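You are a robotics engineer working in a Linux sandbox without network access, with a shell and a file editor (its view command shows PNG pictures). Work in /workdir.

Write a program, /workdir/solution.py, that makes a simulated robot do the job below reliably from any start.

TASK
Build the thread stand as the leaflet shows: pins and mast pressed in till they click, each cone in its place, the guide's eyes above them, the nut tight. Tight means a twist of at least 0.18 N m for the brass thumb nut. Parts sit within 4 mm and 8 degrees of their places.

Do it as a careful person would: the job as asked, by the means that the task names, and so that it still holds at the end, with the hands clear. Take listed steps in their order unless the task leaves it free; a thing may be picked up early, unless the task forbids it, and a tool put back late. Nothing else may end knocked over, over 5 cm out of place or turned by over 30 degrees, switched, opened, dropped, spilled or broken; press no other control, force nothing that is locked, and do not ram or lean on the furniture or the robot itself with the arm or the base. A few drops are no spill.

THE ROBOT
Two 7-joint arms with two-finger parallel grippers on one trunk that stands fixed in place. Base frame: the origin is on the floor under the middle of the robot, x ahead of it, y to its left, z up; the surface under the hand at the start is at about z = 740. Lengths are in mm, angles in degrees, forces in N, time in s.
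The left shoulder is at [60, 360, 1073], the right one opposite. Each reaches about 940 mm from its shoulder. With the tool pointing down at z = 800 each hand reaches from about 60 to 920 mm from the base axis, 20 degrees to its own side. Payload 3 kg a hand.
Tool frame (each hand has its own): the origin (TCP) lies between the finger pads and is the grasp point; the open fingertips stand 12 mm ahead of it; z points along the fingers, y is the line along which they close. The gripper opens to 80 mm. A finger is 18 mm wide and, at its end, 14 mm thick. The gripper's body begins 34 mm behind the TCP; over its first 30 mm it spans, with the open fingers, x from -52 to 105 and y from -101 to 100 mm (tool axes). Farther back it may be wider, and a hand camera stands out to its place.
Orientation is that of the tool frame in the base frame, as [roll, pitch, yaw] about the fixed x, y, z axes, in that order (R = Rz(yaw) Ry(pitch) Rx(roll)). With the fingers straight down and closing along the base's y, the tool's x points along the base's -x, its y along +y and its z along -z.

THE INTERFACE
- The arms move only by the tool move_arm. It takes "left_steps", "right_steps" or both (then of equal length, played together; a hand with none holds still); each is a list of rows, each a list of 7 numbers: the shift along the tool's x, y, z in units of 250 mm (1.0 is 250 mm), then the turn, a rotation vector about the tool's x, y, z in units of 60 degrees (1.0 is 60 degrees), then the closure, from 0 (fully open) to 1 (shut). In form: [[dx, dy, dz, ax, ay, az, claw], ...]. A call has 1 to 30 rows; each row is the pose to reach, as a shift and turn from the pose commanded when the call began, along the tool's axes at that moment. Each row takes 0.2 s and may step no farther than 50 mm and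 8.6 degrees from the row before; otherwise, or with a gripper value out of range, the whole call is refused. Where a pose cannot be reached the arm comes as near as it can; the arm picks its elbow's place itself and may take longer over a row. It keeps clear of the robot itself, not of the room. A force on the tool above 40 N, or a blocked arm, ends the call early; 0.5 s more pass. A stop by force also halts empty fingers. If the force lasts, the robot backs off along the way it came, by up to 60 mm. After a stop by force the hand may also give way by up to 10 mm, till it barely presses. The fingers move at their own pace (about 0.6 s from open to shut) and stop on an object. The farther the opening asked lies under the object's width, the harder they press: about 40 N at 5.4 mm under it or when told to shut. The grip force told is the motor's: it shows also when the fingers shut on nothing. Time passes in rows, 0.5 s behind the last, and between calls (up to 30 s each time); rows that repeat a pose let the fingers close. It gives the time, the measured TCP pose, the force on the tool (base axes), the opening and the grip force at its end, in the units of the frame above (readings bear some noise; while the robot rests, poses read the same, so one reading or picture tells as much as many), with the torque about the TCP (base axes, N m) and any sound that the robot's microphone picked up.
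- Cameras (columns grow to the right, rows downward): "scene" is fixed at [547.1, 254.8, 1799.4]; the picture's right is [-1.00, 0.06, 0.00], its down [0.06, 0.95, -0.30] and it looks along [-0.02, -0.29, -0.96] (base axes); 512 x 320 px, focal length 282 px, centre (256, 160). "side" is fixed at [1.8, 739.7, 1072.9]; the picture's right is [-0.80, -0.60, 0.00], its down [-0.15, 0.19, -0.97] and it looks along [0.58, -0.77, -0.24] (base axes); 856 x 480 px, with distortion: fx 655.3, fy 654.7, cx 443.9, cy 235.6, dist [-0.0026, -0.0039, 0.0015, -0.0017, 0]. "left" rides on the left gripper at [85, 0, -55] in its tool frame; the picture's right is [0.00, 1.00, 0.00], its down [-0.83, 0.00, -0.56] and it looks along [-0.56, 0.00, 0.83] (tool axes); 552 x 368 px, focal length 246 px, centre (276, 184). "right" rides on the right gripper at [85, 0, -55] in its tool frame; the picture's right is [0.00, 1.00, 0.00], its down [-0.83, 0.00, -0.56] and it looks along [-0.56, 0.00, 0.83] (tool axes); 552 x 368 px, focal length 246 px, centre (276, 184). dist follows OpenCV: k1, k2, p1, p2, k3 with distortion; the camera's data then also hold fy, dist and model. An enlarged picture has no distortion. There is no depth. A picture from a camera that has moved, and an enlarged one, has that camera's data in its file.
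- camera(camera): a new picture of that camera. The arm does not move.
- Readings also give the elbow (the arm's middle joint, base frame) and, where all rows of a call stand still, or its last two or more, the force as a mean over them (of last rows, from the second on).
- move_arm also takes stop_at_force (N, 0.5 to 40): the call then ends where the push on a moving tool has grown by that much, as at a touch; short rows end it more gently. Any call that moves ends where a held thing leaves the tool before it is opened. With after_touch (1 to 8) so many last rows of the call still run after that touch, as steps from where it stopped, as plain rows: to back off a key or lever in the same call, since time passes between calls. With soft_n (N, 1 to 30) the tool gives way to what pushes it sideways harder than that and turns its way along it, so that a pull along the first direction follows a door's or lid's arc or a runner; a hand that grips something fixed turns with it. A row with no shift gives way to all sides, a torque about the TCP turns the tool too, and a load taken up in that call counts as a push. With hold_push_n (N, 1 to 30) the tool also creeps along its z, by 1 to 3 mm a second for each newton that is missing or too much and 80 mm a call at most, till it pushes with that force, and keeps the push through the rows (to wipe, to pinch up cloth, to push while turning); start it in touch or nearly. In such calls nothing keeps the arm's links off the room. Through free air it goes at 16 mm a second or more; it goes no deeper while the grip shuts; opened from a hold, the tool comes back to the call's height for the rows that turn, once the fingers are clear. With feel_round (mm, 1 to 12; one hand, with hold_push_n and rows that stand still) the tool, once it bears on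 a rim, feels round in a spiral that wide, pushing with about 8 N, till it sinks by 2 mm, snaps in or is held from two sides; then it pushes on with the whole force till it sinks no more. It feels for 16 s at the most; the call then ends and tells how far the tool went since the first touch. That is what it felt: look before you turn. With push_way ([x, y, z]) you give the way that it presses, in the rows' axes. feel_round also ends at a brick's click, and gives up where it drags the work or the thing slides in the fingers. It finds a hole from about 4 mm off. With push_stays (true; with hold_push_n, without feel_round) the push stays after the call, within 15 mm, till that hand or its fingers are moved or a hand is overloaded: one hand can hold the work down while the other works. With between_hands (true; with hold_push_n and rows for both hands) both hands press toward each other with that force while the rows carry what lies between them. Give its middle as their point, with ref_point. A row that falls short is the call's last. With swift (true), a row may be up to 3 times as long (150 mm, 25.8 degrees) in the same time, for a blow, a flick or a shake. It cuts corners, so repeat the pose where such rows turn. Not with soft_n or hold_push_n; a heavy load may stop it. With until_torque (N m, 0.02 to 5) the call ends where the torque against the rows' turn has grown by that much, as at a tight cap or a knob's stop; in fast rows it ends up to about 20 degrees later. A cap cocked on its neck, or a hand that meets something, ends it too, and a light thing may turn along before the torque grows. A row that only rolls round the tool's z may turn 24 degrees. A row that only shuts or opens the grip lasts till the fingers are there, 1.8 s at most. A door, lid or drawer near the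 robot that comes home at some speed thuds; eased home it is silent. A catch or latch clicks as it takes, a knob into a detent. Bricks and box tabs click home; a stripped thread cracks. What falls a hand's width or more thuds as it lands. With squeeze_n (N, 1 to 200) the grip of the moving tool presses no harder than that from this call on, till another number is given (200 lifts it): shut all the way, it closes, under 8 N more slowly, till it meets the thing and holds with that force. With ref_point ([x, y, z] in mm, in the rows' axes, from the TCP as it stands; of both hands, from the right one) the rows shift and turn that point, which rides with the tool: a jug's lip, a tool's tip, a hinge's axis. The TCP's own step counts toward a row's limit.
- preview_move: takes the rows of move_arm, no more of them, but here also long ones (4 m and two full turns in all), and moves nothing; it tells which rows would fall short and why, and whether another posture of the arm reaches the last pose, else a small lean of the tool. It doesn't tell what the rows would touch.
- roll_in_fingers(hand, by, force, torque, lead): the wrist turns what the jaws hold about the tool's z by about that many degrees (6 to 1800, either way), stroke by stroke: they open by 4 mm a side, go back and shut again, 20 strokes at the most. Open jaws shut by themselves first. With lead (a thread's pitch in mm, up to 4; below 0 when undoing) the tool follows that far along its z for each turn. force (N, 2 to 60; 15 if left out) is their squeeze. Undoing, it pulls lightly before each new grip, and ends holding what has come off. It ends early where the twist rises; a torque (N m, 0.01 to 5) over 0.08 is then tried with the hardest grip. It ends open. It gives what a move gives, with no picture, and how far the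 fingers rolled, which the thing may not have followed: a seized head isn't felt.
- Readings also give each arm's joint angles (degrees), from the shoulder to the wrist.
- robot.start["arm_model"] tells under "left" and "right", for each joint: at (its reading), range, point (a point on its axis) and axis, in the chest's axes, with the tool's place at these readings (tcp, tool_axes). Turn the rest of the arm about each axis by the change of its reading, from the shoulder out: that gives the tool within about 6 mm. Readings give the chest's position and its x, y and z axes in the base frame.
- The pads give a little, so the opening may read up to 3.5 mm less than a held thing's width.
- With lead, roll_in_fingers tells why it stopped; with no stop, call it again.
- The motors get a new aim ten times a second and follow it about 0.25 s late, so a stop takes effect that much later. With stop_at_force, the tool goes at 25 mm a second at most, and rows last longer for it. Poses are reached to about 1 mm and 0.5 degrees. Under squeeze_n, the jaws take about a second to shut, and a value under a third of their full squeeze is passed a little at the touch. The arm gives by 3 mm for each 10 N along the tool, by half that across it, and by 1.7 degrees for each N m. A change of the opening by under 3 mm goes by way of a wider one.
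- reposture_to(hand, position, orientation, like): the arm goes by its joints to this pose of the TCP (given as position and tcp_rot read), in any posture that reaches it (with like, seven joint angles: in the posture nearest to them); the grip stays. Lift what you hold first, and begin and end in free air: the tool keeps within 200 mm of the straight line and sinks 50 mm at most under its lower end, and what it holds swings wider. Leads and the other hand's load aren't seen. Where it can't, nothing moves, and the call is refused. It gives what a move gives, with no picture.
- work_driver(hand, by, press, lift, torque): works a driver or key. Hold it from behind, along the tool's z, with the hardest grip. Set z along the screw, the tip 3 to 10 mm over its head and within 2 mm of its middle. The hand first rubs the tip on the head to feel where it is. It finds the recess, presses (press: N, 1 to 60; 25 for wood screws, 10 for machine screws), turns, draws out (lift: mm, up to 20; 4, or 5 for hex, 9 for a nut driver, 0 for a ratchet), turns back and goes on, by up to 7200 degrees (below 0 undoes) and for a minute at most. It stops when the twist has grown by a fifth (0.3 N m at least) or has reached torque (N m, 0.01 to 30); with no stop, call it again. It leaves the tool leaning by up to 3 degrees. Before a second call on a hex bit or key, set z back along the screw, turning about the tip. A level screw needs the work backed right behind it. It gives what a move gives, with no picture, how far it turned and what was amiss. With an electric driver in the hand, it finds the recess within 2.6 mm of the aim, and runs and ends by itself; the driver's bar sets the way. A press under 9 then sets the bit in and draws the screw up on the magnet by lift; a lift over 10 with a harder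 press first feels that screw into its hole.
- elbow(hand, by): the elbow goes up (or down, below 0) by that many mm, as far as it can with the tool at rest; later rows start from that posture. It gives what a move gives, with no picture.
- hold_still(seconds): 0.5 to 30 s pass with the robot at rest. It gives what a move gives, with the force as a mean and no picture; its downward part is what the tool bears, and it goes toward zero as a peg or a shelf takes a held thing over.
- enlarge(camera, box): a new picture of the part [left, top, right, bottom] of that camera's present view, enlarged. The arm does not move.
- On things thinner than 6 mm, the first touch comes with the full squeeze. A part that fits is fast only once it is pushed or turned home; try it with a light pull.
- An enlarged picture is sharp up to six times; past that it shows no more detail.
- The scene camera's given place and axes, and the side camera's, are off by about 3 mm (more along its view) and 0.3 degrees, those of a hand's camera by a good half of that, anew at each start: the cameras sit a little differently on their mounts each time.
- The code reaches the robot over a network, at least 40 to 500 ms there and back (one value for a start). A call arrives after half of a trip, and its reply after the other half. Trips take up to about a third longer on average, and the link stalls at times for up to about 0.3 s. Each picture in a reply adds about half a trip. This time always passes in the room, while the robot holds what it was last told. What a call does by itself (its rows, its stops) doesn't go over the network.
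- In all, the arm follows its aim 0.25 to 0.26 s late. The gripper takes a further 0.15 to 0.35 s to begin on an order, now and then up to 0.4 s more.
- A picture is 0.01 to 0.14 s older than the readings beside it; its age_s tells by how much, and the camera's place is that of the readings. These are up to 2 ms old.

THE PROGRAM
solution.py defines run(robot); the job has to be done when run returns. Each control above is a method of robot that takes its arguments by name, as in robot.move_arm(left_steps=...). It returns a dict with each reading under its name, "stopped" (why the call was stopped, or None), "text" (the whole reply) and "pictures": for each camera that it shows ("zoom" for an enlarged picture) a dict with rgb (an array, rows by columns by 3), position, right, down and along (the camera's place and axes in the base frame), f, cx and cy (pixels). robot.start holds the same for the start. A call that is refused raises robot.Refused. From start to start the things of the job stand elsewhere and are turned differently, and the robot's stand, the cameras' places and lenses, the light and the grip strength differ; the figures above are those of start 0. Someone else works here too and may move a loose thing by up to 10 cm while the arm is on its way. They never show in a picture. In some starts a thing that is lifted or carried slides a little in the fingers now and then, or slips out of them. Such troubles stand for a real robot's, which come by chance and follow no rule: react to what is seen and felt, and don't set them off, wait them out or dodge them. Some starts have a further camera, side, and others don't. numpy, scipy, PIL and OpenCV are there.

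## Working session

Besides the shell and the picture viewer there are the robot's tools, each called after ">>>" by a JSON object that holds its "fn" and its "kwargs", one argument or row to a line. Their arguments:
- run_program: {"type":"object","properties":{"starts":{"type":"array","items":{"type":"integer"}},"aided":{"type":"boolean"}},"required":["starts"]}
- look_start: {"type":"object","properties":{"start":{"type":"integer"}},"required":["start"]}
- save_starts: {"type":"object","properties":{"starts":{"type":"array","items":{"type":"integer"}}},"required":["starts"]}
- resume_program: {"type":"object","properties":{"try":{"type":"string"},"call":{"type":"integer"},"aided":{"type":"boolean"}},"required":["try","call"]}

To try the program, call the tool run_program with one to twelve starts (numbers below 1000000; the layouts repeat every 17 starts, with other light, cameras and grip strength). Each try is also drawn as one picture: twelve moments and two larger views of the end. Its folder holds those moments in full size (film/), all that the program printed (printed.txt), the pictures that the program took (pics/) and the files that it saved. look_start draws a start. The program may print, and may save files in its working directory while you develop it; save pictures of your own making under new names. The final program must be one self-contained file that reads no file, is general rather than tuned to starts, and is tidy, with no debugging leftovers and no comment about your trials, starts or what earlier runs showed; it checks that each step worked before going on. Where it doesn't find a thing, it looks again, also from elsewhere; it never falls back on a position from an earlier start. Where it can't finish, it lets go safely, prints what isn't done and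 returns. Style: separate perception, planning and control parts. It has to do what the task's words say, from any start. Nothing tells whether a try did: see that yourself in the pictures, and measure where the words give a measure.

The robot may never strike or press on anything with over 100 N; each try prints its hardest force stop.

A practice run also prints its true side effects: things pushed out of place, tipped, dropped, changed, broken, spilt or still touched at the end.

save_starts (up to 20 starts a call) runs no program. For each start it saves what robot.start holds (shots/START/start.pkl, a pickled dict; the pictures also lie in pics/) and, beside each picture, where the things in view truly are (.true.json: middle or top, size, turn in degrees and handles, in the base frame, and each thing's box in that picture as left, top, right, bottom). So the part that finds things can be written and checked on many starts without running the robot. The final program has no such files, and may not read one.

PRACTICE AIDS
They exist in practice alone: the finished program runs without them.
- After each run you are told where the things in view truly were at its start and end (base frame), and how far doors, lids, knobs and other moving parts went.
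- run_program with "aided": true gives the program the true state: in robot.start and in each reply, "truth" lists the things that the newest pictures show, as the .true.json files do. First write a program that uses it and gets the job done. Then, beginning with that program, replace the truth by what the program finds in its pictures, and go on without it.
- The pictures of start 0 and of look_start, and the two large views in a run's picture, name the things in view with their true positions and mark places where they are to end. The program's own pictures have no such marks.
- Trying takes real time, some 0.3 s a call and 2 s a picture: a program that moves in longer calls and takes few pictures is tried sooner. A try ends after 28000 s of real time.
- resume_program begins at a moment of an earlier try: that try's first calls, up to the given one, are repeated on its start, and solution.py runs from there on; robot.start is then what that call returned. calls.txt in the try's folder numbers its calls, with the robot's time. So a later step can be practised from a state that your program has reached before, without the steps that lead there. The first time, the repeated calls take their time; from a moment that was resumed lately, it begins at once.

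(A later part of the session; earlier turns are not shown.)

```bash
cd /workdir; ls; wc -l src/*; cat build.sh; ls runs | tail -12
```

```text
backup
build.sh
data
dev
ov.py
pics
runs
shots
solution.py
src
start0
   229 src/00_geometry.py
    43 src/10_shape.py
   126 src/15_parts.py
   239 src/20_edges.py
    77 src/30_mat.py
   227 src/35_search.py
   142 src/40_scene.py
    97 src/45_closeups.py
   129 src/50_arm.py
   202 src/55_room.py
   309 src/60_grasps.py
   177 src/70_hand.py
   135 src/75_crew.py
   132 src/80_finder.py
   361 src/85_handling.py
   136 src/90_job.py
  2761 total
#!/bin/bash
# usage: build.sh [extra files appended]  -> solution.py
cd /workdir
cat src/*.py "$@" > solution.py
python3 -c "import ast;ast.parse(open('solution.py').read())" && wc -l solution.py
028_start34
029_start37
030_start41
030_start42
030_start45
030_start46
031_start41
032_start46
033_start43
033_start47
033_start48
033_start49
```

```bash
cd /workdir; ls dev
```

```text
armview.py
base0.py
basefit.py
basefit2.py
debug.py
dry.py
ed.py
expo.py
found.sh
fv.py
grid.py
gridcal.py
inject.py
lib.py
map.py
meas.py
mk_scenes.py
mkscene.py
mosaic.py
refind.py
small.py
stop.py
sv.py
sv2.py
t_cal.py
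t_cal2.py
t_col.py
t_conf.py
t_elbow.py
t_fall.py
t_ik.py
t_ik2.py
t_leaf.py
t_leaf2.py
t_leaf3.py
t_leaf4.py
t_mat.py
t_meas.py
t_ov.py
t_plan.py
t_plan2.py
t_prof.py
t_refit.py
t_scene.py
t_search.py
t_wb.py
tile.py
why.py
x_common.py
x_elbow.py
x_elbow2.py
x_nut.py
x_nut0.py
x_phys1.py
x_phys2.py
x_phys3.py
x_phys4.py
x_phys5.py
x_survey.py
```

```bash
cd /workdir; cat src/00_geometry.py src/10_shape.py src/15_parts.py
```

```text
"""Builds the thread stand of the leaflet with two arms and their hand cameras.

Parts of the program: geometry and part models, perception, planning, control, the job.
Lengths are in mm, angles in degrees, forces in N. A pose is a 4 x 4 matrix.
"""
import contextlib
import copy
import itertools
from dataclasses import dataclass, field
from functools import cache, cached_property, partial

import cv2
import numpy as np
from scipy import ndimage
from scipy.spatial import cKDTree
from scipy.spatial.transform import Rotation

# ======================================================================================
# Geometry
# ======================================================================================

X, Y, Z = np.eye(3)


def unit(v):
    v = np.asarray(v, float)
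    return v / np.maximum(np.linalg.norm(v, axis=-1, keepdims=True), 1e-12)


def norm(v):
    return float(np.linalg.norm(v))


def pose(rotation=None, position=(0, 0, 0)):
    T = np.eye(4)
    if rotation is not None:
        T[:3, :3] = rotation
    T[:3, 3] = position
    return T


def turn(axis, degrees):
    """The pose that turns about an axis through the origin."""
    return pose(cv2.Rodrigues(unit(axis) * np.radians(degrees))[0])


def shift(x=0.0, y=0.0, z=0.0):
    return pose(None, (x, y, z))


def raised(T, height):
    return shift(0, 0, height) @ T


def at_height(T, z):
    return raised(T, z - T[2, 3])


def inverse(T):
    return pose(T[:3, :3].T, -T[:3, :3].T @ T[:3, 3])


def apply(T, points):
    return np.asarray(points, float) @ T[:3, :3].T + T[:3, 3]


def around(point, reach):
    """Points on all sides of a point."""
    return point + reach * np.vstack([np.eye(3), -np.eye(3)])


def turn_vector(R):
    return Rotation.from_matrix(R[:3, :3]).as_rotvec(degrees=True)


def angle_between(a, b):
    return float(np.degrees(np.arccos(np.clip(unit(a) @ unit(b), -1, 1))))


def heading(v):
    return float(np.degrees(np.arctan2(v[1], v[0])))


def wrap(degrees, period=360.0):
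    return (degrees + period / 2) % period - period / 2


def nudged(T, step, pivot):
    """T shifted by step[:3] and turned about the pivot by step[3:] (radians)."""
    R = cv2.Rodrigues(np.asarray(step[3:], float))[0]
    return pose(R @ T[:3, :3], R @ (T[:3, 3] - pivot) + pivot + step[:3])


def swing(a, b):
    """The smallest turn that takes direction a to direction b."""
    axis = np.cross(a, b)
    if norm(axis) < 1e-9:
        axis = np.cross(a, X if abs(a[0]) < 0.9 else Y)
    return turn(axis, angle_between(a, b))


def aligned(T, axis):
    """The pose, turned about its origin so that its z lies along the axis."""
    return pose((swing(T[:3, 2], axis) @ T)[:3, :3], T[:3, 3])


def between(A, B, share):
    """The pose that share of the way from A to B."""
    step = np.radians(turn_vector(A[:3, :3].T @ B[:3, :3])) * share
    return pose(A[:3, :3] @ cv2.Rodrigues(step)[0], A[:3, 3] + share * (B[:3, 3] - A[:3, 3]))


def gap(A, B):
    """Distance and angle between two poses."""
    return norm(A[:3, 3] - B[:3, 3]), norm(turn_vector(A[:3, :3].T @ B[:3, :3]))


def _span(p, d, low, high):
    """The range of t in which p + t d lies between low and high."""
    d = np.where(np.abs(d) < 1e-9, 1e-9, d)
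    a, b = (low - p) / d, (high - p) / d
    return np.minimum(a, b), np.maximum(a, b)


class Box:
    def __init__(self, xs, ys, zs):
        self.low, self.high = np.array([xs, ys, zs], float).T

    def distance(self, p):
        x, y, z = (np.maximum(self.low[k] - p[..., k], p[..., k] - self.high[k]) for k in range(3))
        return np.sqrt(sum(np.maximum(d, 0) ** 2 for d in (x, y, z))) + np.minimum(np.maximum(np.maximum(x, y), z), 0)

    def blocks(self, p, d, skin):
        """Whether the lines from p to p + d pass through the box, deeper than skin."""
        a, b = _span(p, d, self.low + skin, self.high - skin)
        return np.maximum(a.max(-1), 0) < np.minimum(b.min(-1), 1)

    def surface(self, step):
        axes = [np.linspace(a, b, int(np.ceil((b - a) / step)) + 1) for a, b in zip(self.low, self.high)]
        p = np.stack(np.meshgrid(*axes), -1).reshape(-1, 3)
        return p[self.distance(p) > -1e-6]


class Frustum:
    """A solid round the z axis (or a parallel to it), of radius r0 at z0 and r1 at z1."""

    def __init__(self, z0, z1, r0, r1=None, centre=(0, 0)):
        self.z0, self.z1, self.r0 = z0, z1, r0
        self.r1 = r0 if r1 is None else r1
        self.slope = (self.r1 - r0) / (z1 - z0)
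        self.centre = np.array(centre, float)

    def radius(self, z):
        return self.r0 + self.slope * (np.clip(z, self.z0, self.z1) - self.z0)

    def distance(self, p):
        z = p[..., 2]
        out = np.hypot(p[..., 0] - self.centre[0], p[..., 1] - self.centre[1]) - self.radius(z)
        up = np.maximum(self.z0 - z, z - self.z1)
        return np.hypot(np.maximum(out, 0), np.maximum(up, 0)) + np.minimum(np.maximum(out, up), 0)

    def blocks(self, p, d, skin):
        t0, t1 = _span(p[..., 2], d[..., 2], self.z0 + skin, self.z1 - skin)
        t0, t1 = np.maximum(t0, 0), np.minimum(t1, 1)
        q, e = p[..., :2] - self.centre, d[..., :2]
        r, dr = self.r0 - skin + self.slope * (p[..., 2] - self.z0), self.slope * d[..., 2]
        a, b, c = (e * e).sum(-1) - dr * dr, (q * e).sum(-1) - r * dr, (q * q).sum(-1) - r * r
        nearest = np.clip(-b / np.where(np.abs(a) < 1e-9, 1e-9, a), t0, np.maximum(t0, t1))
        return (t0 < t1) & (np.min([(a * t + 2 * b) * t + c for t in (t0, t1, nearest)], 0) < 0)

    def surface(self, step):
        levels = [(z, self.radius(z)) for z in np.linspace(self.z0, self.z1, int(np.ceil((self.z1 - self.z0) / step)) + 1)]
        levels += [(z, r) for z, rim in (levels[0], levels[-1]) for r in np.arange(0, rim - step / 2, step)]
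        return np.vstack([ring(z, r, self.centre, max(6, int(2 * np.pi * r / step)))[0] for z, r in levels])

    def outline(self, eye, step):
        """Points and directions of the two lines at which the mantle turns away from the eye."""
        e = eye[:2] - self.centre
        reach = (self.r0 + self.slope * (eye[2] - self.z0)) / max(norm(e), 1e-6)
        if abs(reach) >= 0.995:
            return np.zeros((0, 3)), np.zeros((0, 3))
        lines = []
        for side in (-1, 1):
            a = np.arctan2(e[1], e[0]) + side * np.arccos(reach)
            way = np.array([np.cos(a), np.sin(a)])
            lines.append(segment([*(self.centre + self.r0 * way), self.z0], [*(self.centre + self.r1 * way), self.z1], step))
        return joined(lines)


class Leaning:
    """Another solid, at a pose."""

    def __init__(self, solid, T):
        self.solid, self.T, self.back = solid, T, inverse(T)

    def distance(self, p):
        return self.solid.distance(apply(self.back, p))

    def blocks(self, p, d, skin):
        return self.solid.blocks(apply(self.back, p), d @ self.T[:3, :3], skin)

    def surface(self, step):
        return apply(self.T, self.solid.surface(step))


def ring(z, r, centre=(0, 0), count=36):
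    """Points and directions of a level circle."""
    a = (np.arange(count) + 0.5) * 2 * np.pi / count
    c, s = np.cos(a), np.sin(a)
    return np.c_[centre[0] + r * c, centre[1] + r * s, np.full(count, float(z))], np.c_[-s, c, 0 * a]


def segment(a, b, step):
    a, b = np.array(a, float), np.array(b, float)
    count = max(2, int(round(norm(b - a) / step)))
    share = (np.arange(count)[:, None] + 0.5) / count
    return a + share * (b - a), np.tile(unit(b - a), (count, 1))


def rectangle(xs, ys, z, step, corner=0.0):
    """Points and directions of a level rectangle, without its corners."""
    (x0, x1), (y0, y1), c = xs, ys, corner
    return joined([segment((x0 + c, y, z), (x1 - c, y, z), step) for y in ys]
                  + [segment((x, y0 + c, z), (x, y1 - c, z), step) for x in xs])


def joined(lines):
    return np.vstack([p for p, _ in lines]), np.vstack([t for _, t in lines])



class Shape:
    """A rigid thing: solids for hiding and for clearance, and the edges that pictures show."""

    def __init__(self, solids, lines=(), mantles=(), step=3.0):
        self.solids, self.mantles, self.step = list(solids), list(mantles), step
        self.lines = joined(lines) if len(lines) else (np.zeros((0, 3)), np.zeros((0, 3)))
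        rough = self.surface(8.0)
        self.middle = (rough.min(0) + rough.max(0)) / 2
        self.radius = float(np.linalg.norm(rough - self.middle, axis=1).max())

    @cached_property
    def points(self):
        return self.surface(max(4.0, self.radius / 25))

    @cached_property
    def corners(self):
        """Few points, which include the outermost."""
        return np.vstack([s.surface(1e3 if isinstance(s, Box) else 12.0) for s in self.solids])

    @cached_property
    def core(self):
        """A few points that lie well inside, the innermost first."""
        points = np.random.default_rng(0).uniform(self.points.min(0), self.points.max(0), (2000, 3))
        points = points[self.distance(points) < -2][:30]
        return points[np.argsort(np.linalg.norm(points - self.middle, axis=1))]

    def surface(self, step):
        points = np.vstack([s.surface(step) for s in self.solids])
        return points[self.distance(points) > -0.5]

    def distance(self, points):
        return np.min([s.distance(points) for s in self.solids], 0)

    def hides(self, points, eye, skin=0.3):
        return np.any([s.blocks(points, eye - points, skin) for s in self.solids], 0)

    def edges(self, eye):
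        """Points and directions of the edges that are seen from the eye."""
        points, ways = joined([self.lines] + [m.outline(eye, self.step) for m in self.mantles])
        seen = ~self.hides(points, eye)
        return points[seen], ways[seen]


# ======================================================================================
# The parts. Each has its origin in the middle of its underside and z up, as when built in.
# ======================================================================================


def turned(profile, rings, step=3.0):
    """A round shape from (z, radius) corners; rings are the (z, radius) of its circular edges."""
    solids = [Frustum(z0, z1, r0, r1) for (z0, r0), (z1, r1) in zip(profile, profile[1:]) if z1 > z0]
    lines = [ring(z, r, count=max(12, int(2 * np.pi * r / step))) for z, r in rings]
    return Shape(solids, lines, [s for s in solids if s.z1 - s.z0 > 1.5 * step], step)


def box_edges(box, step, upright_step):
    (x0, y0, z0), (x1, y1, z1) = box.low, box.high
    return [rectangle((x0, x1), (y0, y1), z, step) for z in (z0, z1)] + [
        segment((x, y, z0), (x, y, z1), upright_step) for x in (x0, x1) for y in (y0, y1)]


def square(half, z, step, y=0.0):
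    return rectangle((-half, half), (y - half, y + half), z, step)


MAT_SIZE, MAT_THICKNESS, MAT_GRID = np.array([370.0, 720.0]), 9.0, 10.0
MAT_GREEN = np.array([63.0, 100.0, 79.0])       # its colour in white light
MAT = Shape([Box((-185, 185), (-360, 360), (-MAT_THICKNESS, 0))], [rectangle((-185, 185), (-360, 360), 0, 12)])

BOSSES = [(-80, -22), (0, -22), (80, -22)]      # left to right, with the mast behind
SOCKET, PLATE_TOP = (0, 42), 18.0
BASE = Shape(
    [Box((-125, 125), (-48.5, 48.5), (0, 18)), Box((-111, 111), (-62.5, 62.5), (0, 18)), Box((-13, 13), (29, 55), (18, 42.5))]
    + [Frustum(0, 18, 14, centre=(x, y)) for x in (-111, 111) for y in (-48.5, 48.5)]
    + [Frustum(18, 29, 12, centre=c) for c in BOSSES],
    [rectangle((-125, 125), (-62.5, 62.5), z, 8, corner=14) for z in (0, 17.5)]
    + [ring(z, r, c, n) for c in BOSSES for z, r, n in ((30, 11.8, 24), (30, 5.1, 16), (29, 4.1, 12))]
    + [square(half, z, 3, 42) for half, z in ((12.8, 44), (7.7, 44), (6.2, 42.5))])

PIN = turned([(0, 4), (92, 4), (97, 3.5), (100, 2.3)], [(0, 3.8), (92, 4), (100, 2.2)], 1.5)
PIN_HEAD = Shape(PIN.solids, [ring(92, 4, count=16), ring(100, 2.2, count=12)], PIN.mantles[1:], 1.5)
PIN_TIP = ring(96, 1.0, count=8)[0]
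PAST_PIN = [turned([(z, 4), (z + 22, 4)], [], 1.5) for z in (-30, 108)]     # where a pin's edges must not run on
DISC = turned([(0, 28), (8, 28)], [(0, 28), (8, 27.8), (8, 4.8), (0, 4.8)], 4.0)
INSERT = turned([(0, 15.3), (36, 12.4), (38, 10.5)], [(0.3, 15.2), (38, 10.7), (38, 4.6), (0, 4.6)])
CONE = turned([(0, 21.5), (10, 21.2), (10, 24), (13, 28), (89, 19.8), (92, 16), (92, 10.5), (102, 9.6)],
              [(0, 21.5), (0, 18.5), (12.5, 27.8), (89.5, 19.5), (102, 9.6), (102, 6.7)], 4.0)
NUT = turned([(0, 6.5), (5, 6.5), (5, 14), (14, 14)], [(0, 6.5), (0, 3.1), (5, 13.8), (14, 13.6), (14, 3.1)], 2.5)

_BAR, _TENON, _STUD = Box((-6, 6), (-6, 6), (1.5, 260)), Box((-4, 4), (-4, 4), (260, 269)), Frustum(270, 281, 2.9)
_HEAD_EDGES = box_edges(_TENON, 2, 2) + [ring(282, 2.2, count=12)]
_FOOT_EDGES = box_edges(Box((-6, 6), (-6, 6), (1.5, 50)), 2, 4)[2:]
MAST = Shape([_BAR, _TENON, _STUD], box_edges(_BAR, 2, 12) + _FOOT_EDGES + _HEAD_EDGES, [_STUD], 1.5)
MAST_HEAD = Shape(MAST.solids, _HEAD_EDGES[1:], [_STUD], 1.5)

EYES = [(x, -64) for x in (-80, 0, 80)]
GUIDE = Shape(
    [Box((-11, 11), (-11, 11), (0, 10)), Box((-7, 7), (-56, -11), (0, 10)), Box((-95, 95), (-72, -56), (0, 10))],
    [line for z in (0, 10) for line in (
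        rectangle((-95, 95), (-72, -56), z, 6), square(11, z, 3), square(4.6, z, 2),
        segment((-7, -56, z), (-7, -11, z), 5), segment((7, -56, z), (7, -11, z), 5),
        *(ring(z, r, c, 12) for c in EYES for r in (5.8, 3.5)))])

_BLOCK = Box((-20, 20), (-60, 60), (0, 30))
BLOCK = Shape([_BLOCK], box_edges(_BLOCK, 5, 5))
BLOCK_HOLES = [(0, y, 5) for y in (-40, 0, 40)]
CRADLE_HEIGHT = 14.0


# The leaflet is a board that stands on its lower edge, along x, and leans back toward y.
_LEAN = raised(turn(X, -29), 4)


def on_leaflet(*spots):
    return apply(_LEAN, [(x, 0, up) for x, up in spots])


LEAFLET = Shape([Leaning(Box((-210, 210), (0, 8), (-2, 305)), _LEAN)], [segment(*on_leaflet(a, b), 5) for a, b in (
    [((-210, -2), (210, -2)), ((125, 46), (196, 46)), ((125, 82), (196, 82))]
    + [((x, 7), (x, 140)) for x in (-121, -40, 41, 121)] + [((x, 46), (x, 82)) for x in (125, 196)])])
LEAFLET_INK = on_leaflet((-194, 124), (-112, 128), (-33, 124), (-185, 22), (-163, 19), (-140, 17), (-105, 22), (-82, 19), (-58, 17),
                         (-30, 30), (-5, 26), (20, 20), (50, 40), (75, 34), (105, 31), (58, 58), (97, 50),
                         (131, 75), (147, 75), (175, 75), (190, 75), (150, 53), (172, 53))
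LEAFLET_PAPER = on_leaflet((-185, 80), (-140, 80), (-100, 72), (-55, 70), (-20, 55), (20, 60), (20, 90), (-20, 95), (55, 90), (112, 78),
                           (60, 18), (100, 14), (135, 32), (160, 32), (185, 32), (135, 96), (160, 96), (185, 96))

CAMERA = pose(np.array([[0, 1, 0], [-0.8267, 0, -0.5626], [-0.5626, 0, 0.8267]]).T, (85, 0, -55))
FINGERTIP = 12.5
PALM = Shape([Box((-18, 18), (-101, 101), (-46, -34)), Box((-28, 28), (-101, 101), (-105, -46)), Box((-52, -28), (-24, 24), (-81, -45)),
              Box((81, 105), (-14, 14), (-80, -52)), Box((28, 84), (-14, 14), (-96, -70)), Frustum(-260, -105, 50)])


@cache
def fingers(opening):
    half = opening / 2
    return Shape([Box((-x, x), sorted((side * (half + y0), side * (half + y1))), zs)
                  for side in (-1, 1) for x, y0, y1, zs in ((9, 0, 15, (-5, FINGERTIP)), (10.5, 7, 26, (-34, -5)))])


@dataclass(frozen=True, eq=False)
class Kind:
    name: str
    shape: Shape
    tint: str
    symmetry: float     # the turn round its z after which it looks the same; 0 if it is round
    tilts: tuple = (0,)     # how far it may lean when loose
    falls: tuple = ()   # how far else it may lean after a fall
    rests: tuple = ()   # the tilts at which it may be left on the mat, the handiest first
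    grain: int = 1      # how coarsely it may be searched for
    shiny: bool = False

    def is_level(self, T):
        """Whether the part at that pose stands or lies level."""
        return np.abs(T[2, :3] if self.symmetry else T[2, 2]).max() > 0.9995 or self.shape is PIN and abs(T[2, 2]) < 0.03


KINDS = {kind.name: kind for kind in (
    Kind("base", BASE, "dark", 360, grain=3),
    Kind("block", BLOCK, "wood", 180),
    Kind("pin", PIN, "grey", 0, (90,), (0, 83, 74, 55), (90,), shiny=True),
    Kind("disc", DISC, "pale", 0, (0, 18), (40, 65, 90), (0,)),
    Kind("insert", INSERT, "pale", 0, (0, 95, 22, 180), (60, 125, 155), (0, 95)),
    *(Kind(f"{colour} cone", CONE, colour, 0, (0, 96, 52, 20, 74), (118,), (0, 96)) for colour in ("red", "yellow", "blue")),
    Kind("mast", MAST, "pale", 90, (90,), (0, 85, 76, 62), (90,), grain=2, shiny=True),
    Kind("guide", GUIDE, "dark", 360, (0,), (10, 30, 60), (0,), grain=2),
    Kind("nut", NUT, "yellow", 0, (0, 45, 180, 20, 90), (68, 115, 140, 160), (0, 90)),
    Kind("leaflet", LEAFLET, "pale", 360))}
```

```bash
cd /workdir; cat src/20_edges.py src/30_mat.py
```

```text
# ======================================================================================
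# Perception: pictures, and the fit of a model's edges to them
# ======================================================================================


@dataclass
class Calibration:
    """What a camera's pictures need to be corrected by."""
    mount: np.ndarray = field(default_factory=lambda: np.eye(4))    # on the camera's side
    frame: np.ndarray = field(default_factory=lambda: np.eye(4))    # on the base's side
    green: np.ndarray = field(default_factory=MAT_GREEN.copy)       # the mat's colour as this camera shows it


class View:
    """A picture with its camera. blockers are (pose, shape) pairs that may hide things.

    doubt is how far the camera may be off, as the working hand reckons places.
    """

    def __init__(self, picture, calibration=Calibration(), blockers=(), doubt=0.25):
        axes = np.c_[picture["right"], picture["down"], picture["along"]]
        u, _, v = np.linalg.svd(axes)
        self.told = pose(u @ v, picture["position"])
        self.camera, self.green = calibration.frame @ self.told @ calibration.mount, calibration.green
        self.f, self.centre = float(picture["f"]), np.array([picture["cx"], picture["cy"]], float)
        self.rgb = np.asarray(picture["rgb"], np.uint8)
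        self.blockers, self.doubt = list(blockers), doubt
        self._nearness = {}

    @cached_property
    def tints(self):
        """Masks of the pixels of each colour, with the camera's cast and brightness taken out."""
        r, g, b = np.moveaxis((cv2.GaussianBlur(self.rgb.astype(np.float32), (0, 0), 1.0) + 2) * np.float32(MAT_GREEN / self.green), -1, 0)
        r, b = r / g, b / g
        green = (r < 0.82) & (b < 0.97) & (b > 0.55)
        grey = (r > 0.84) & (r < 1.12) & (b > 0.78) & (b < 1.15)
        return {"green": green, "red": (r > 1.9) & (b < 0.55 * r), "blue": (b > 1.3) & (r < 0.9),
                "yellow": (b < 0.52) & (r > 0.9) & (r < 1.7), "wood": (r > 1.1) & (r < 1.6) & (b > 0.45) & (b < 0.82),
                "grey": grey, "dark": grey & (g < 125), "pale": grey & (g > 70),
                "bright": ((r > 1.4) | (b < 0.55)) & (g > 15)}

    @cached_property
    def tone(self):
        """The picture as edges are looked for in it: evened in contrast, and without the mat's grid."""
        tone = np.sqrt(self.rgb.astype(np.float32) + 12)
        mat = cv2.erode(cv2.morphologyEx(self.tints["green"].astype(np.float32), cv2.MORPH_CLOSE, np.ones((3, 3))), np.ones((3, 3)))
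        plain = cv2.GaussianBlur(tone * mat[..., None], (0, 0), 4) / (cv2.GaussianBlur(mat, (0, 0), 4)[..., None] + 1e-6)
        inside = np.clip(cv2.distanceTransform(mat.astype(np.uint8), cv2.DIST_L2, 3) / 3, 0, 1)[..., None]
        return cv2.GaussianBlur(tone + inside * (plain - tone), (0, 0), 0.7)

    def nearness(self, grain):
        """For each pixel and each of eight directions, how strong an edge runs that way close by, from 0 to 255."""
        if grain not in self._nearness:
            disc = cv2.getStructuringElement(cv2.MORPH_ELLIPSE, (4 * grain - 1,) * 2)
            self._nearness[grain] = np.stack([cv2.GaussianBlur(cv2.dilate(layer, disc), (0, 0), 0.8 * grain) for layer in self._edge_layers()], -1)
        return self._nearness[grain]

    def _edge_layers(self):
        gx, gy = (cv2.Sobel(self.tone, cv2.CV_32F, *d) / 8 for d in ((1, 0), (0, 1)))
        xx, yy, xy = (cv2.GaussianBlur((a * b).sum(-1), (0, 0), 0.8) for a, b in ((gx, gx), (gy, gy), (gx, gy)))
        strength, across = np.maximum(np.sqrt(np.hypot(xx - yy, 2 * xy)) - 0.04, 0), np.arctan2(2 * xy, xx - yy)
        strength /= strength + 0.12
        return [(255 * strength * np.exp(4 * (-np.cos(across - k * np.pi / 4) - 1))).astype(np.uint8) for k in range(8)]

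    def behind(self, blockers):
        """The same view with further blockers."""
        view = copy.copy(self)
        view.tone, view.tints, view.blockers = self.tone, self.tints, self.blockers + blockers
        return view

    @property
    def eye(self):
        return self.camera[:3, 3]

    def local(self, points):
        return (np.asarray(points, float) - self.eye) @ self.camera[:3, :3]

    def project(self, points):
        q = self.local(points)
        return self.centre + self.f * q[..., :2] / np.maximum(q[..., 2:], 1e-3)

    def scale(self, point):
        """Pixels per mm at that point."""
        return self.f / max(self.local(point)[2], 1.0)

    def ray(self, pixels):
        q = (np.asarray(pixels, float) - self.centre) / self.f
        return unit(np.concatenate([q, np.ones_like(q[..., :1])], -1) @ self.camera[:3, :3].T)

    def at_height(self, pixels, z):
        d = self.ray(pixels)
        return self.eye + d * ((z - self.eye[2]) / np.minimum(d[..., 2:], -1e-3))

    def frames(self, points, border=2):
        u = self.project(points)
        return ((u > border) & (u < np.array(self.rgb.shape[1::-1]) - border)).all(-1)

    def shows(self, points, border=2):
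        """Whether the points lie in the picture, with no blocker before them."""
        return self.frames(points, border) & unhidden(points, self.eye, self.blockers)

    def read(self, image, points):
        """The image's values at the pixels that show the points."""
        u = np.clip(self.project(points), 0, np.array(image.shape[1::-1]) - 1).astype(int)
        return image[u[..., 1], u[..., 0]]

    def pixels(self, places, points):
        """Rows and columns of the points, shifted to each of the places, and whether they lie in the picture."""
        a, b = self.local(places).astype(np.float32), (points @ self.camera[:3, :3]).astype(np.float32)
        scale = np.float32(self.f) / np.maximum(a[:, 2:] + b[:, 2], 1)
        u, v = (((a[:, k:k + 1] + b[:, k]) * scale + np.float32(self.centre[k])).astype(np.int32) for k in (0, 1))
        inside = (u > 0) & (u < self.rgb.shape[1]) & (v > 0) & (v < self.rgb.shape[0])
        return v * inside, u * inside, inside

    def has(self, tint, points):
        return self.read(self.tints[tint], points)


def unhidden(points, eye, blockers):
    seen = np.ones(np.shape(points)[:-1], bool)
    for T, shape in blockers:
        middle, lines = apply(T, shape.middle) - eye, points - eye
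        share = np.clip(lines @ middle / (lines * lines).sum(-1), 0, 1)
        close = seen & (np.linalg.norm(share[..., None] * lines - middle, axis=-1) < shape.radius)
        if close.any():
            back = inverse(T)
            seen[close] = ~shape.hides(apply(back, points[close]), apply(back, eye), skin=-0.3)
    return seen


def sample(image, pixels):
    """The image's values at these places; pixel i covers i to i + 1."""
    u = (np.asarray(pixels) - 0.5).astype(np.float32)
    flat = u.reshape(-1, 2)
    count = len(flat)
    flat = np.vstack([flat, np.zeros((-count % 1024, 2), np.float32)]).reshape(-1, 1024, 2)
    values = cv2.remap(image, flat[..., 0], flat[..., 1], cv2.INTER_LINEAR, borderMode=cv2.BORDER_REPLICATE)
    return values.reshape(-1, *image.shape[2:])[:count].reshape(u.shape[:-1] + image.shape[2:])


class EdgeSearch:
    """The edges that a view shows across the model's edges, up to reach pixels away."""

    def __init__(self, shape, T, view, reach, pivot):
        points, ways = shape.edges(apply(inverse(T), view.eye))
        points, ways = apply(T, points), ways @ T[:3, :3].T
        self.expected = len(points)
        seen = view.shows(points)
        points, ways = points[seen], ways[seen]
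        self.points, self.count, self.weights = points, len(points), np.zeros(0)
        if not self.count:
            return
        u = view.project(points)
        along = unit(view.project(points + 0.1 * ways) - u)
        self.weights = np.linalg.norm(np.cross(ways, unit(points - view.eye)), axis=1)
        across = np.c_[-along[:, 1], along[:, 0]]
        self.offsets = np.arange(-np.ceil(reach) - 2, np.ceil(reach) + 2.1, 1.0)
        line = u[:, None] + self.offsets[:, None] * across[:, None]
        strips = [sample(view.tone, line + s * along[:, None]) for s in (-1.5, 0, 1.5)]
        steep = np.linalg.norm(np.gradient(sum(strips) / 3, axis=1), axis=-1)
        slant = np.linalg.norm(strips[2] - strips[0], axis=-1) / 3
        left, middle, right = steep[:, :-2], steep[:, 1:-1], steep[:, 2:]
        strength = np.maximum(middle - 1.2 * slant[:, 1:-1] - 0.04, 0) * ((middle > left) & (middle >= right))
        self.strength = strength / (strength + 0.15)
        self.places = self.offsets[1:-1] + np.clip((left - right) / (2 * np.minimum(left - 2 * middle + right, -1e-9)), -0.5, 0.5)
        q = view.local(points)
        inward = -(across * q[:, :2]).sum(1) / q[:, 2]
        g = (np.c_[across, inward] * (view.f / q[:, 2:])) @ view.camera[:3, :3].T
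        self.jacobian = np.c_[g, np.cross(points - pivot, g)]

    def pull(self, step, blur):
        """Normal equations that draw the model, moved by step, to the edges near it."""
        miss = self.places - (self.jacobian @ step)[:, None]
        share = self.strength * np.exp(-0.5 * (miss / blur) ** 2)
        share /= share.sum(1, keepdims=True) + 0.15
        weighted = self.jacobian.T * self.weights * min(1.0, 25 / self.weights.sum()) / blur ** 2
        return (weighted * share.sum(1)) @ self.jacobian, weighted @ (share * miss).sum(1)

    def support(self, blur):
        return (self.strength * np.exp(-0.5 * (self.places / blur) ** 2)).max(1)


@dataclass
class Fit:
    T: np.ndarray
    score: float            # share of the model's visible edges that the pictures bear out
    seen: float             # share of its edges that lie in the pictures, unhidden
    firmness: np.ndarray    # information matrix of a shift and a turn about the shape's middle
    rating: float = 0.0


def prior(shift_sigma, turn_sigma, axes=np.eye(3), lever=(0, 0, 0)):
    """An information matrix from standard deviations along and about these axes.

    The shift is that of the point which lies by lever off the shape's middle.
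    """
    weights = 1 / np.r_[np.broadcast_to(shift_sigma, 3), np.radians(np.broadcast_to(turn_sigma, 3))] ** 2
    change = np.kron(np.eye(2), axes[:3, :3].T) @ at_lever(lever)
    return change.T @ np.diag(weights) @ change


def at_lever(lever):
    """The matrix that tells a shift and turn for a point that lies by lever off the pivot."""
    return np.block([[np.eye(3), np.cross(lever, np.eye(3))], [np.zeros((3, 3)), np.eye(3)]])


def difference(T, T0, shape):
    """The step, about the shape's middle, that leads from T0 to T."""
    return np.r_[apply(T, shape.middle) - apply(T0, shape.middle), np.radians(turn_vector(T[:3, :3] @ T0[:3, :3].T))]


def fit_edges(shape, T0, views, reach, belief, finest=0.3):
    """The pose near T0 at which the shape's edges lie on those of the views.

    reach is how far off T0 may be; belief is the information matrix that holds it to T0.
    """
    scales = [v.scale(apply(T0, shape.middle)) for v in views]
    finest = max(finest, 0.8 / max(scales))
    rounds = int(np.ceil(np.log(max(reach / 2 / finest, 1)) / np.log(1.7)))
    T, firmness = T0, np.zeros((6, 6))
    for blur in [*np.geomspace(max(reach / 2, finest), finest, rounds + 1), finest]:
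        pivot, blurs = apply(T, shape.middle), np.maximum(blur * np.array(scales), 0.8)
        searches = [(EdgeSearch(shape, T, v, 2.5 * b + 1, pivot), b) for v, b in zip(views, blurs)]
        if not any(s.count for s, _ in searches):
            return Fit(T0, 0.0, 0.0, firmness)
        step, off = np.zeros(6), difference(T, T0, shape)
        for _ in range(5):
            pulls = [s.pull(step, b) for s, b in searches if s.count]
            firmness = sum(h for h, _ in pulls)
            step = step + np.linalg.solve(firmness + belief, sum(g for _, g in pulls) - belief @ (off + step))
        T = nudged(T, step, pivot)
    return Fit(T, *edge_score(shape, T, views), firmness)


def edge_score(shape, T, views):
    blurs = [max(1.2, 0.5 * v.scale(apply(T, shape.middle))) for v in views]
    searches = [EdgeSearch(shape, T, v, 2.5 * blur, T[:3, 3]) for v, blur in zip(views, blurs)]
    support = sum(s.support(blur) @ s.weights for s, blur in zip(searches, blurs) if s.count)
    return support / (sum(s.weights.sum() for s in searches) + 4), sum(s.count for s in searches) / max(sum(s.expected for s in searches), 1)


# ======================================================================================
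# Perception: the mat, whose grid also tells how the hand cameras sit on their mounts
# ======================================================================================

TABLE_HEIGHT = 740.0


def find_mat(views):
    """The pose of the mat's top that covers most of what is green in the views, or None."""
    step = 5.0
    grid = np.stack(np.meshgrid(np.arange(0, 1200, step), np.arange(-900, 900, step), TABLE_HEIGHT + MAT_THICKNESS, indexing="ij"), -1)[:, :, 0]
    green = np.any([v.shows(grid) & v.has("green", grid) for v in views], 0)
    cover = cv2.blur(green.astype(np.float32), tuple((MAT_SIZE[::-1] / step).astype(int)))
    if cover.max() < 0.25:
        return None
    return shift(*grid[cover > cover.max() - 0.002].mean(0))


def grid_marks(view, mat):
    """Where the view shows the lines of the mat's grid: pixels, and the mat's axis across each."""
    i, j = (a.ravel() for a in np.meshgrid(np.arange(-17, 17), np.arange(-34, 34)))
    points = np.vstack([np.c_[i, j + 0.5, 0 * i], np.c_[i + 0.5, j, 0 * i]]) * MAT_GRID
    across, along = np.repeat([X, Y], len(i), 0), np.repeat([Y, X], len(i), 0)
    seen = view.shows(apply(mat, points), 15)
    points, across, along = points[seen], across[seen], along[seen]
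    if len(points) < 50:
        return np.zeros((0, 2)), np.zeros((0, 3))
    offsets = np.arange(-7, 7.01, 0.25)
    patch = points[:, None, None] + offsets[:, None, None] * across[:, None, None] + np.arange(-2, 2.1)[:, None] * along[:, None, None]
    patch = apply(mat, patch)
    profile = sample(view.rgb.astype(np.float32).sum(-1), view.project(patch)).mean(-1)
    ridge = -ndimage.gaussian_filter1d(profile / profile.mean(1, keepdims=True), 2.0, axis=1, order=2, mode="nearest")
    top = np.where(np.abs(offsets) <= 5, ridge, -1).argmax(1)
    a, b, c = (ridge[np.arange(len(top)), top + k] for k in (-1, 0, 1))
    off = offsets[top] + 0.25 * np.clip((a - c) / (2 * np.minimum(a - 2 * b + c, -1e-9)), -0.5, 0.5)
    good = view.has("green", patch).all((1, 2)) & (b > 0.002) & (b >= np.maximum(a, c))
    return view.project(apply(mat, points + off[:, None] * across))[good], across[good]


def mat_colour(views):
    return np.median(np.concatenate([view.rgb[view.tints["green"]] for view in views]), 0) + 2


def calibrate(pictures, mat):
    """A hand camera's calibration, from pictures of the grid in order of growing turn."""
    mount, green, marks = np.eye(4), mat_colour(map(View, pictures)), []
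    stiffness = np.diag(np.r_[np.diag(prior(2.0, 0.25)), np.diag(prior([20, 20, 3], [0.2, 0.2, 3]))])
    for picture in pictures:
        view = View(picture, Calibration(mount, green=green))
        marks.append((view, *grid_marks(view, mat)))
        for spread in (None, 1.5, 0.7, 0.3, 0.3):
            rows, misses, weights = zip(*(_grid_misses(*mark, mount, mat, spread) for mark in marks))
            J, miss, weight = np.vstack(rows), np.concatenate(misses), np.concatenate(weights)
            off = np.r_[mount[:3, 3], np.radians(turn_vector(mount)), np.zeros(6)]
            step = -np.linalg.solve((J.T * weight) @ J + stiffness, J.T @ (weight * miss) + stiffness @ off)
            mount, mat = mount @ nudged(np.eye(4), step[:6], np.zeros(3)), nudged(mat, step[6:], mat[:3, 3])
    return Calibration(mount, shift(0, 0, TABLE_HEIGHT + MAT_THICKNESS - mat[2, 3]), green)


def _grid_misses(view, pixels, across, mount, mat, spread):
    """How far the marks lie off the grid, how that changes with the mount and the mat, and their weights.

    With no spread, all marks of the view are taken to lie about equally far off.
    """
    view.camera = view.told @ mount
    normal, ways, rays = mat[:3, 2], across @ mat[:3, :3].T, view.ray(pixels)
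    points = view.eye + rays * ((mat[:3, 3] - view.eye) @ normal / (rays @ normal))[:, None]
    miss = wrap(((points - mat[:3, 3]) * ways).sum(1), MAT_GRID)
    common = np.angle(np.exp(2j * np.pi * miss / MAT_GRID) @ across) * MAT_GRID / (2 * np.pi) @ across.T
    if spread is None:
        miss = common + wrap(miss - common, MAT_GRID)
    weight = 0.3 / (1 + (miss / spread if spread else miss - common) ** 2) ** 2
    w = ways - normal * ((ways * rays).sum(1) / (rays @ normal))[:, None]
    R = view.camera[:3, :3]
    return np.c_[w @ R, np.cross(points - view.eye, w) @ R, -w, -np.cross(points - mat[:3, 3], w)], miss, weight
```

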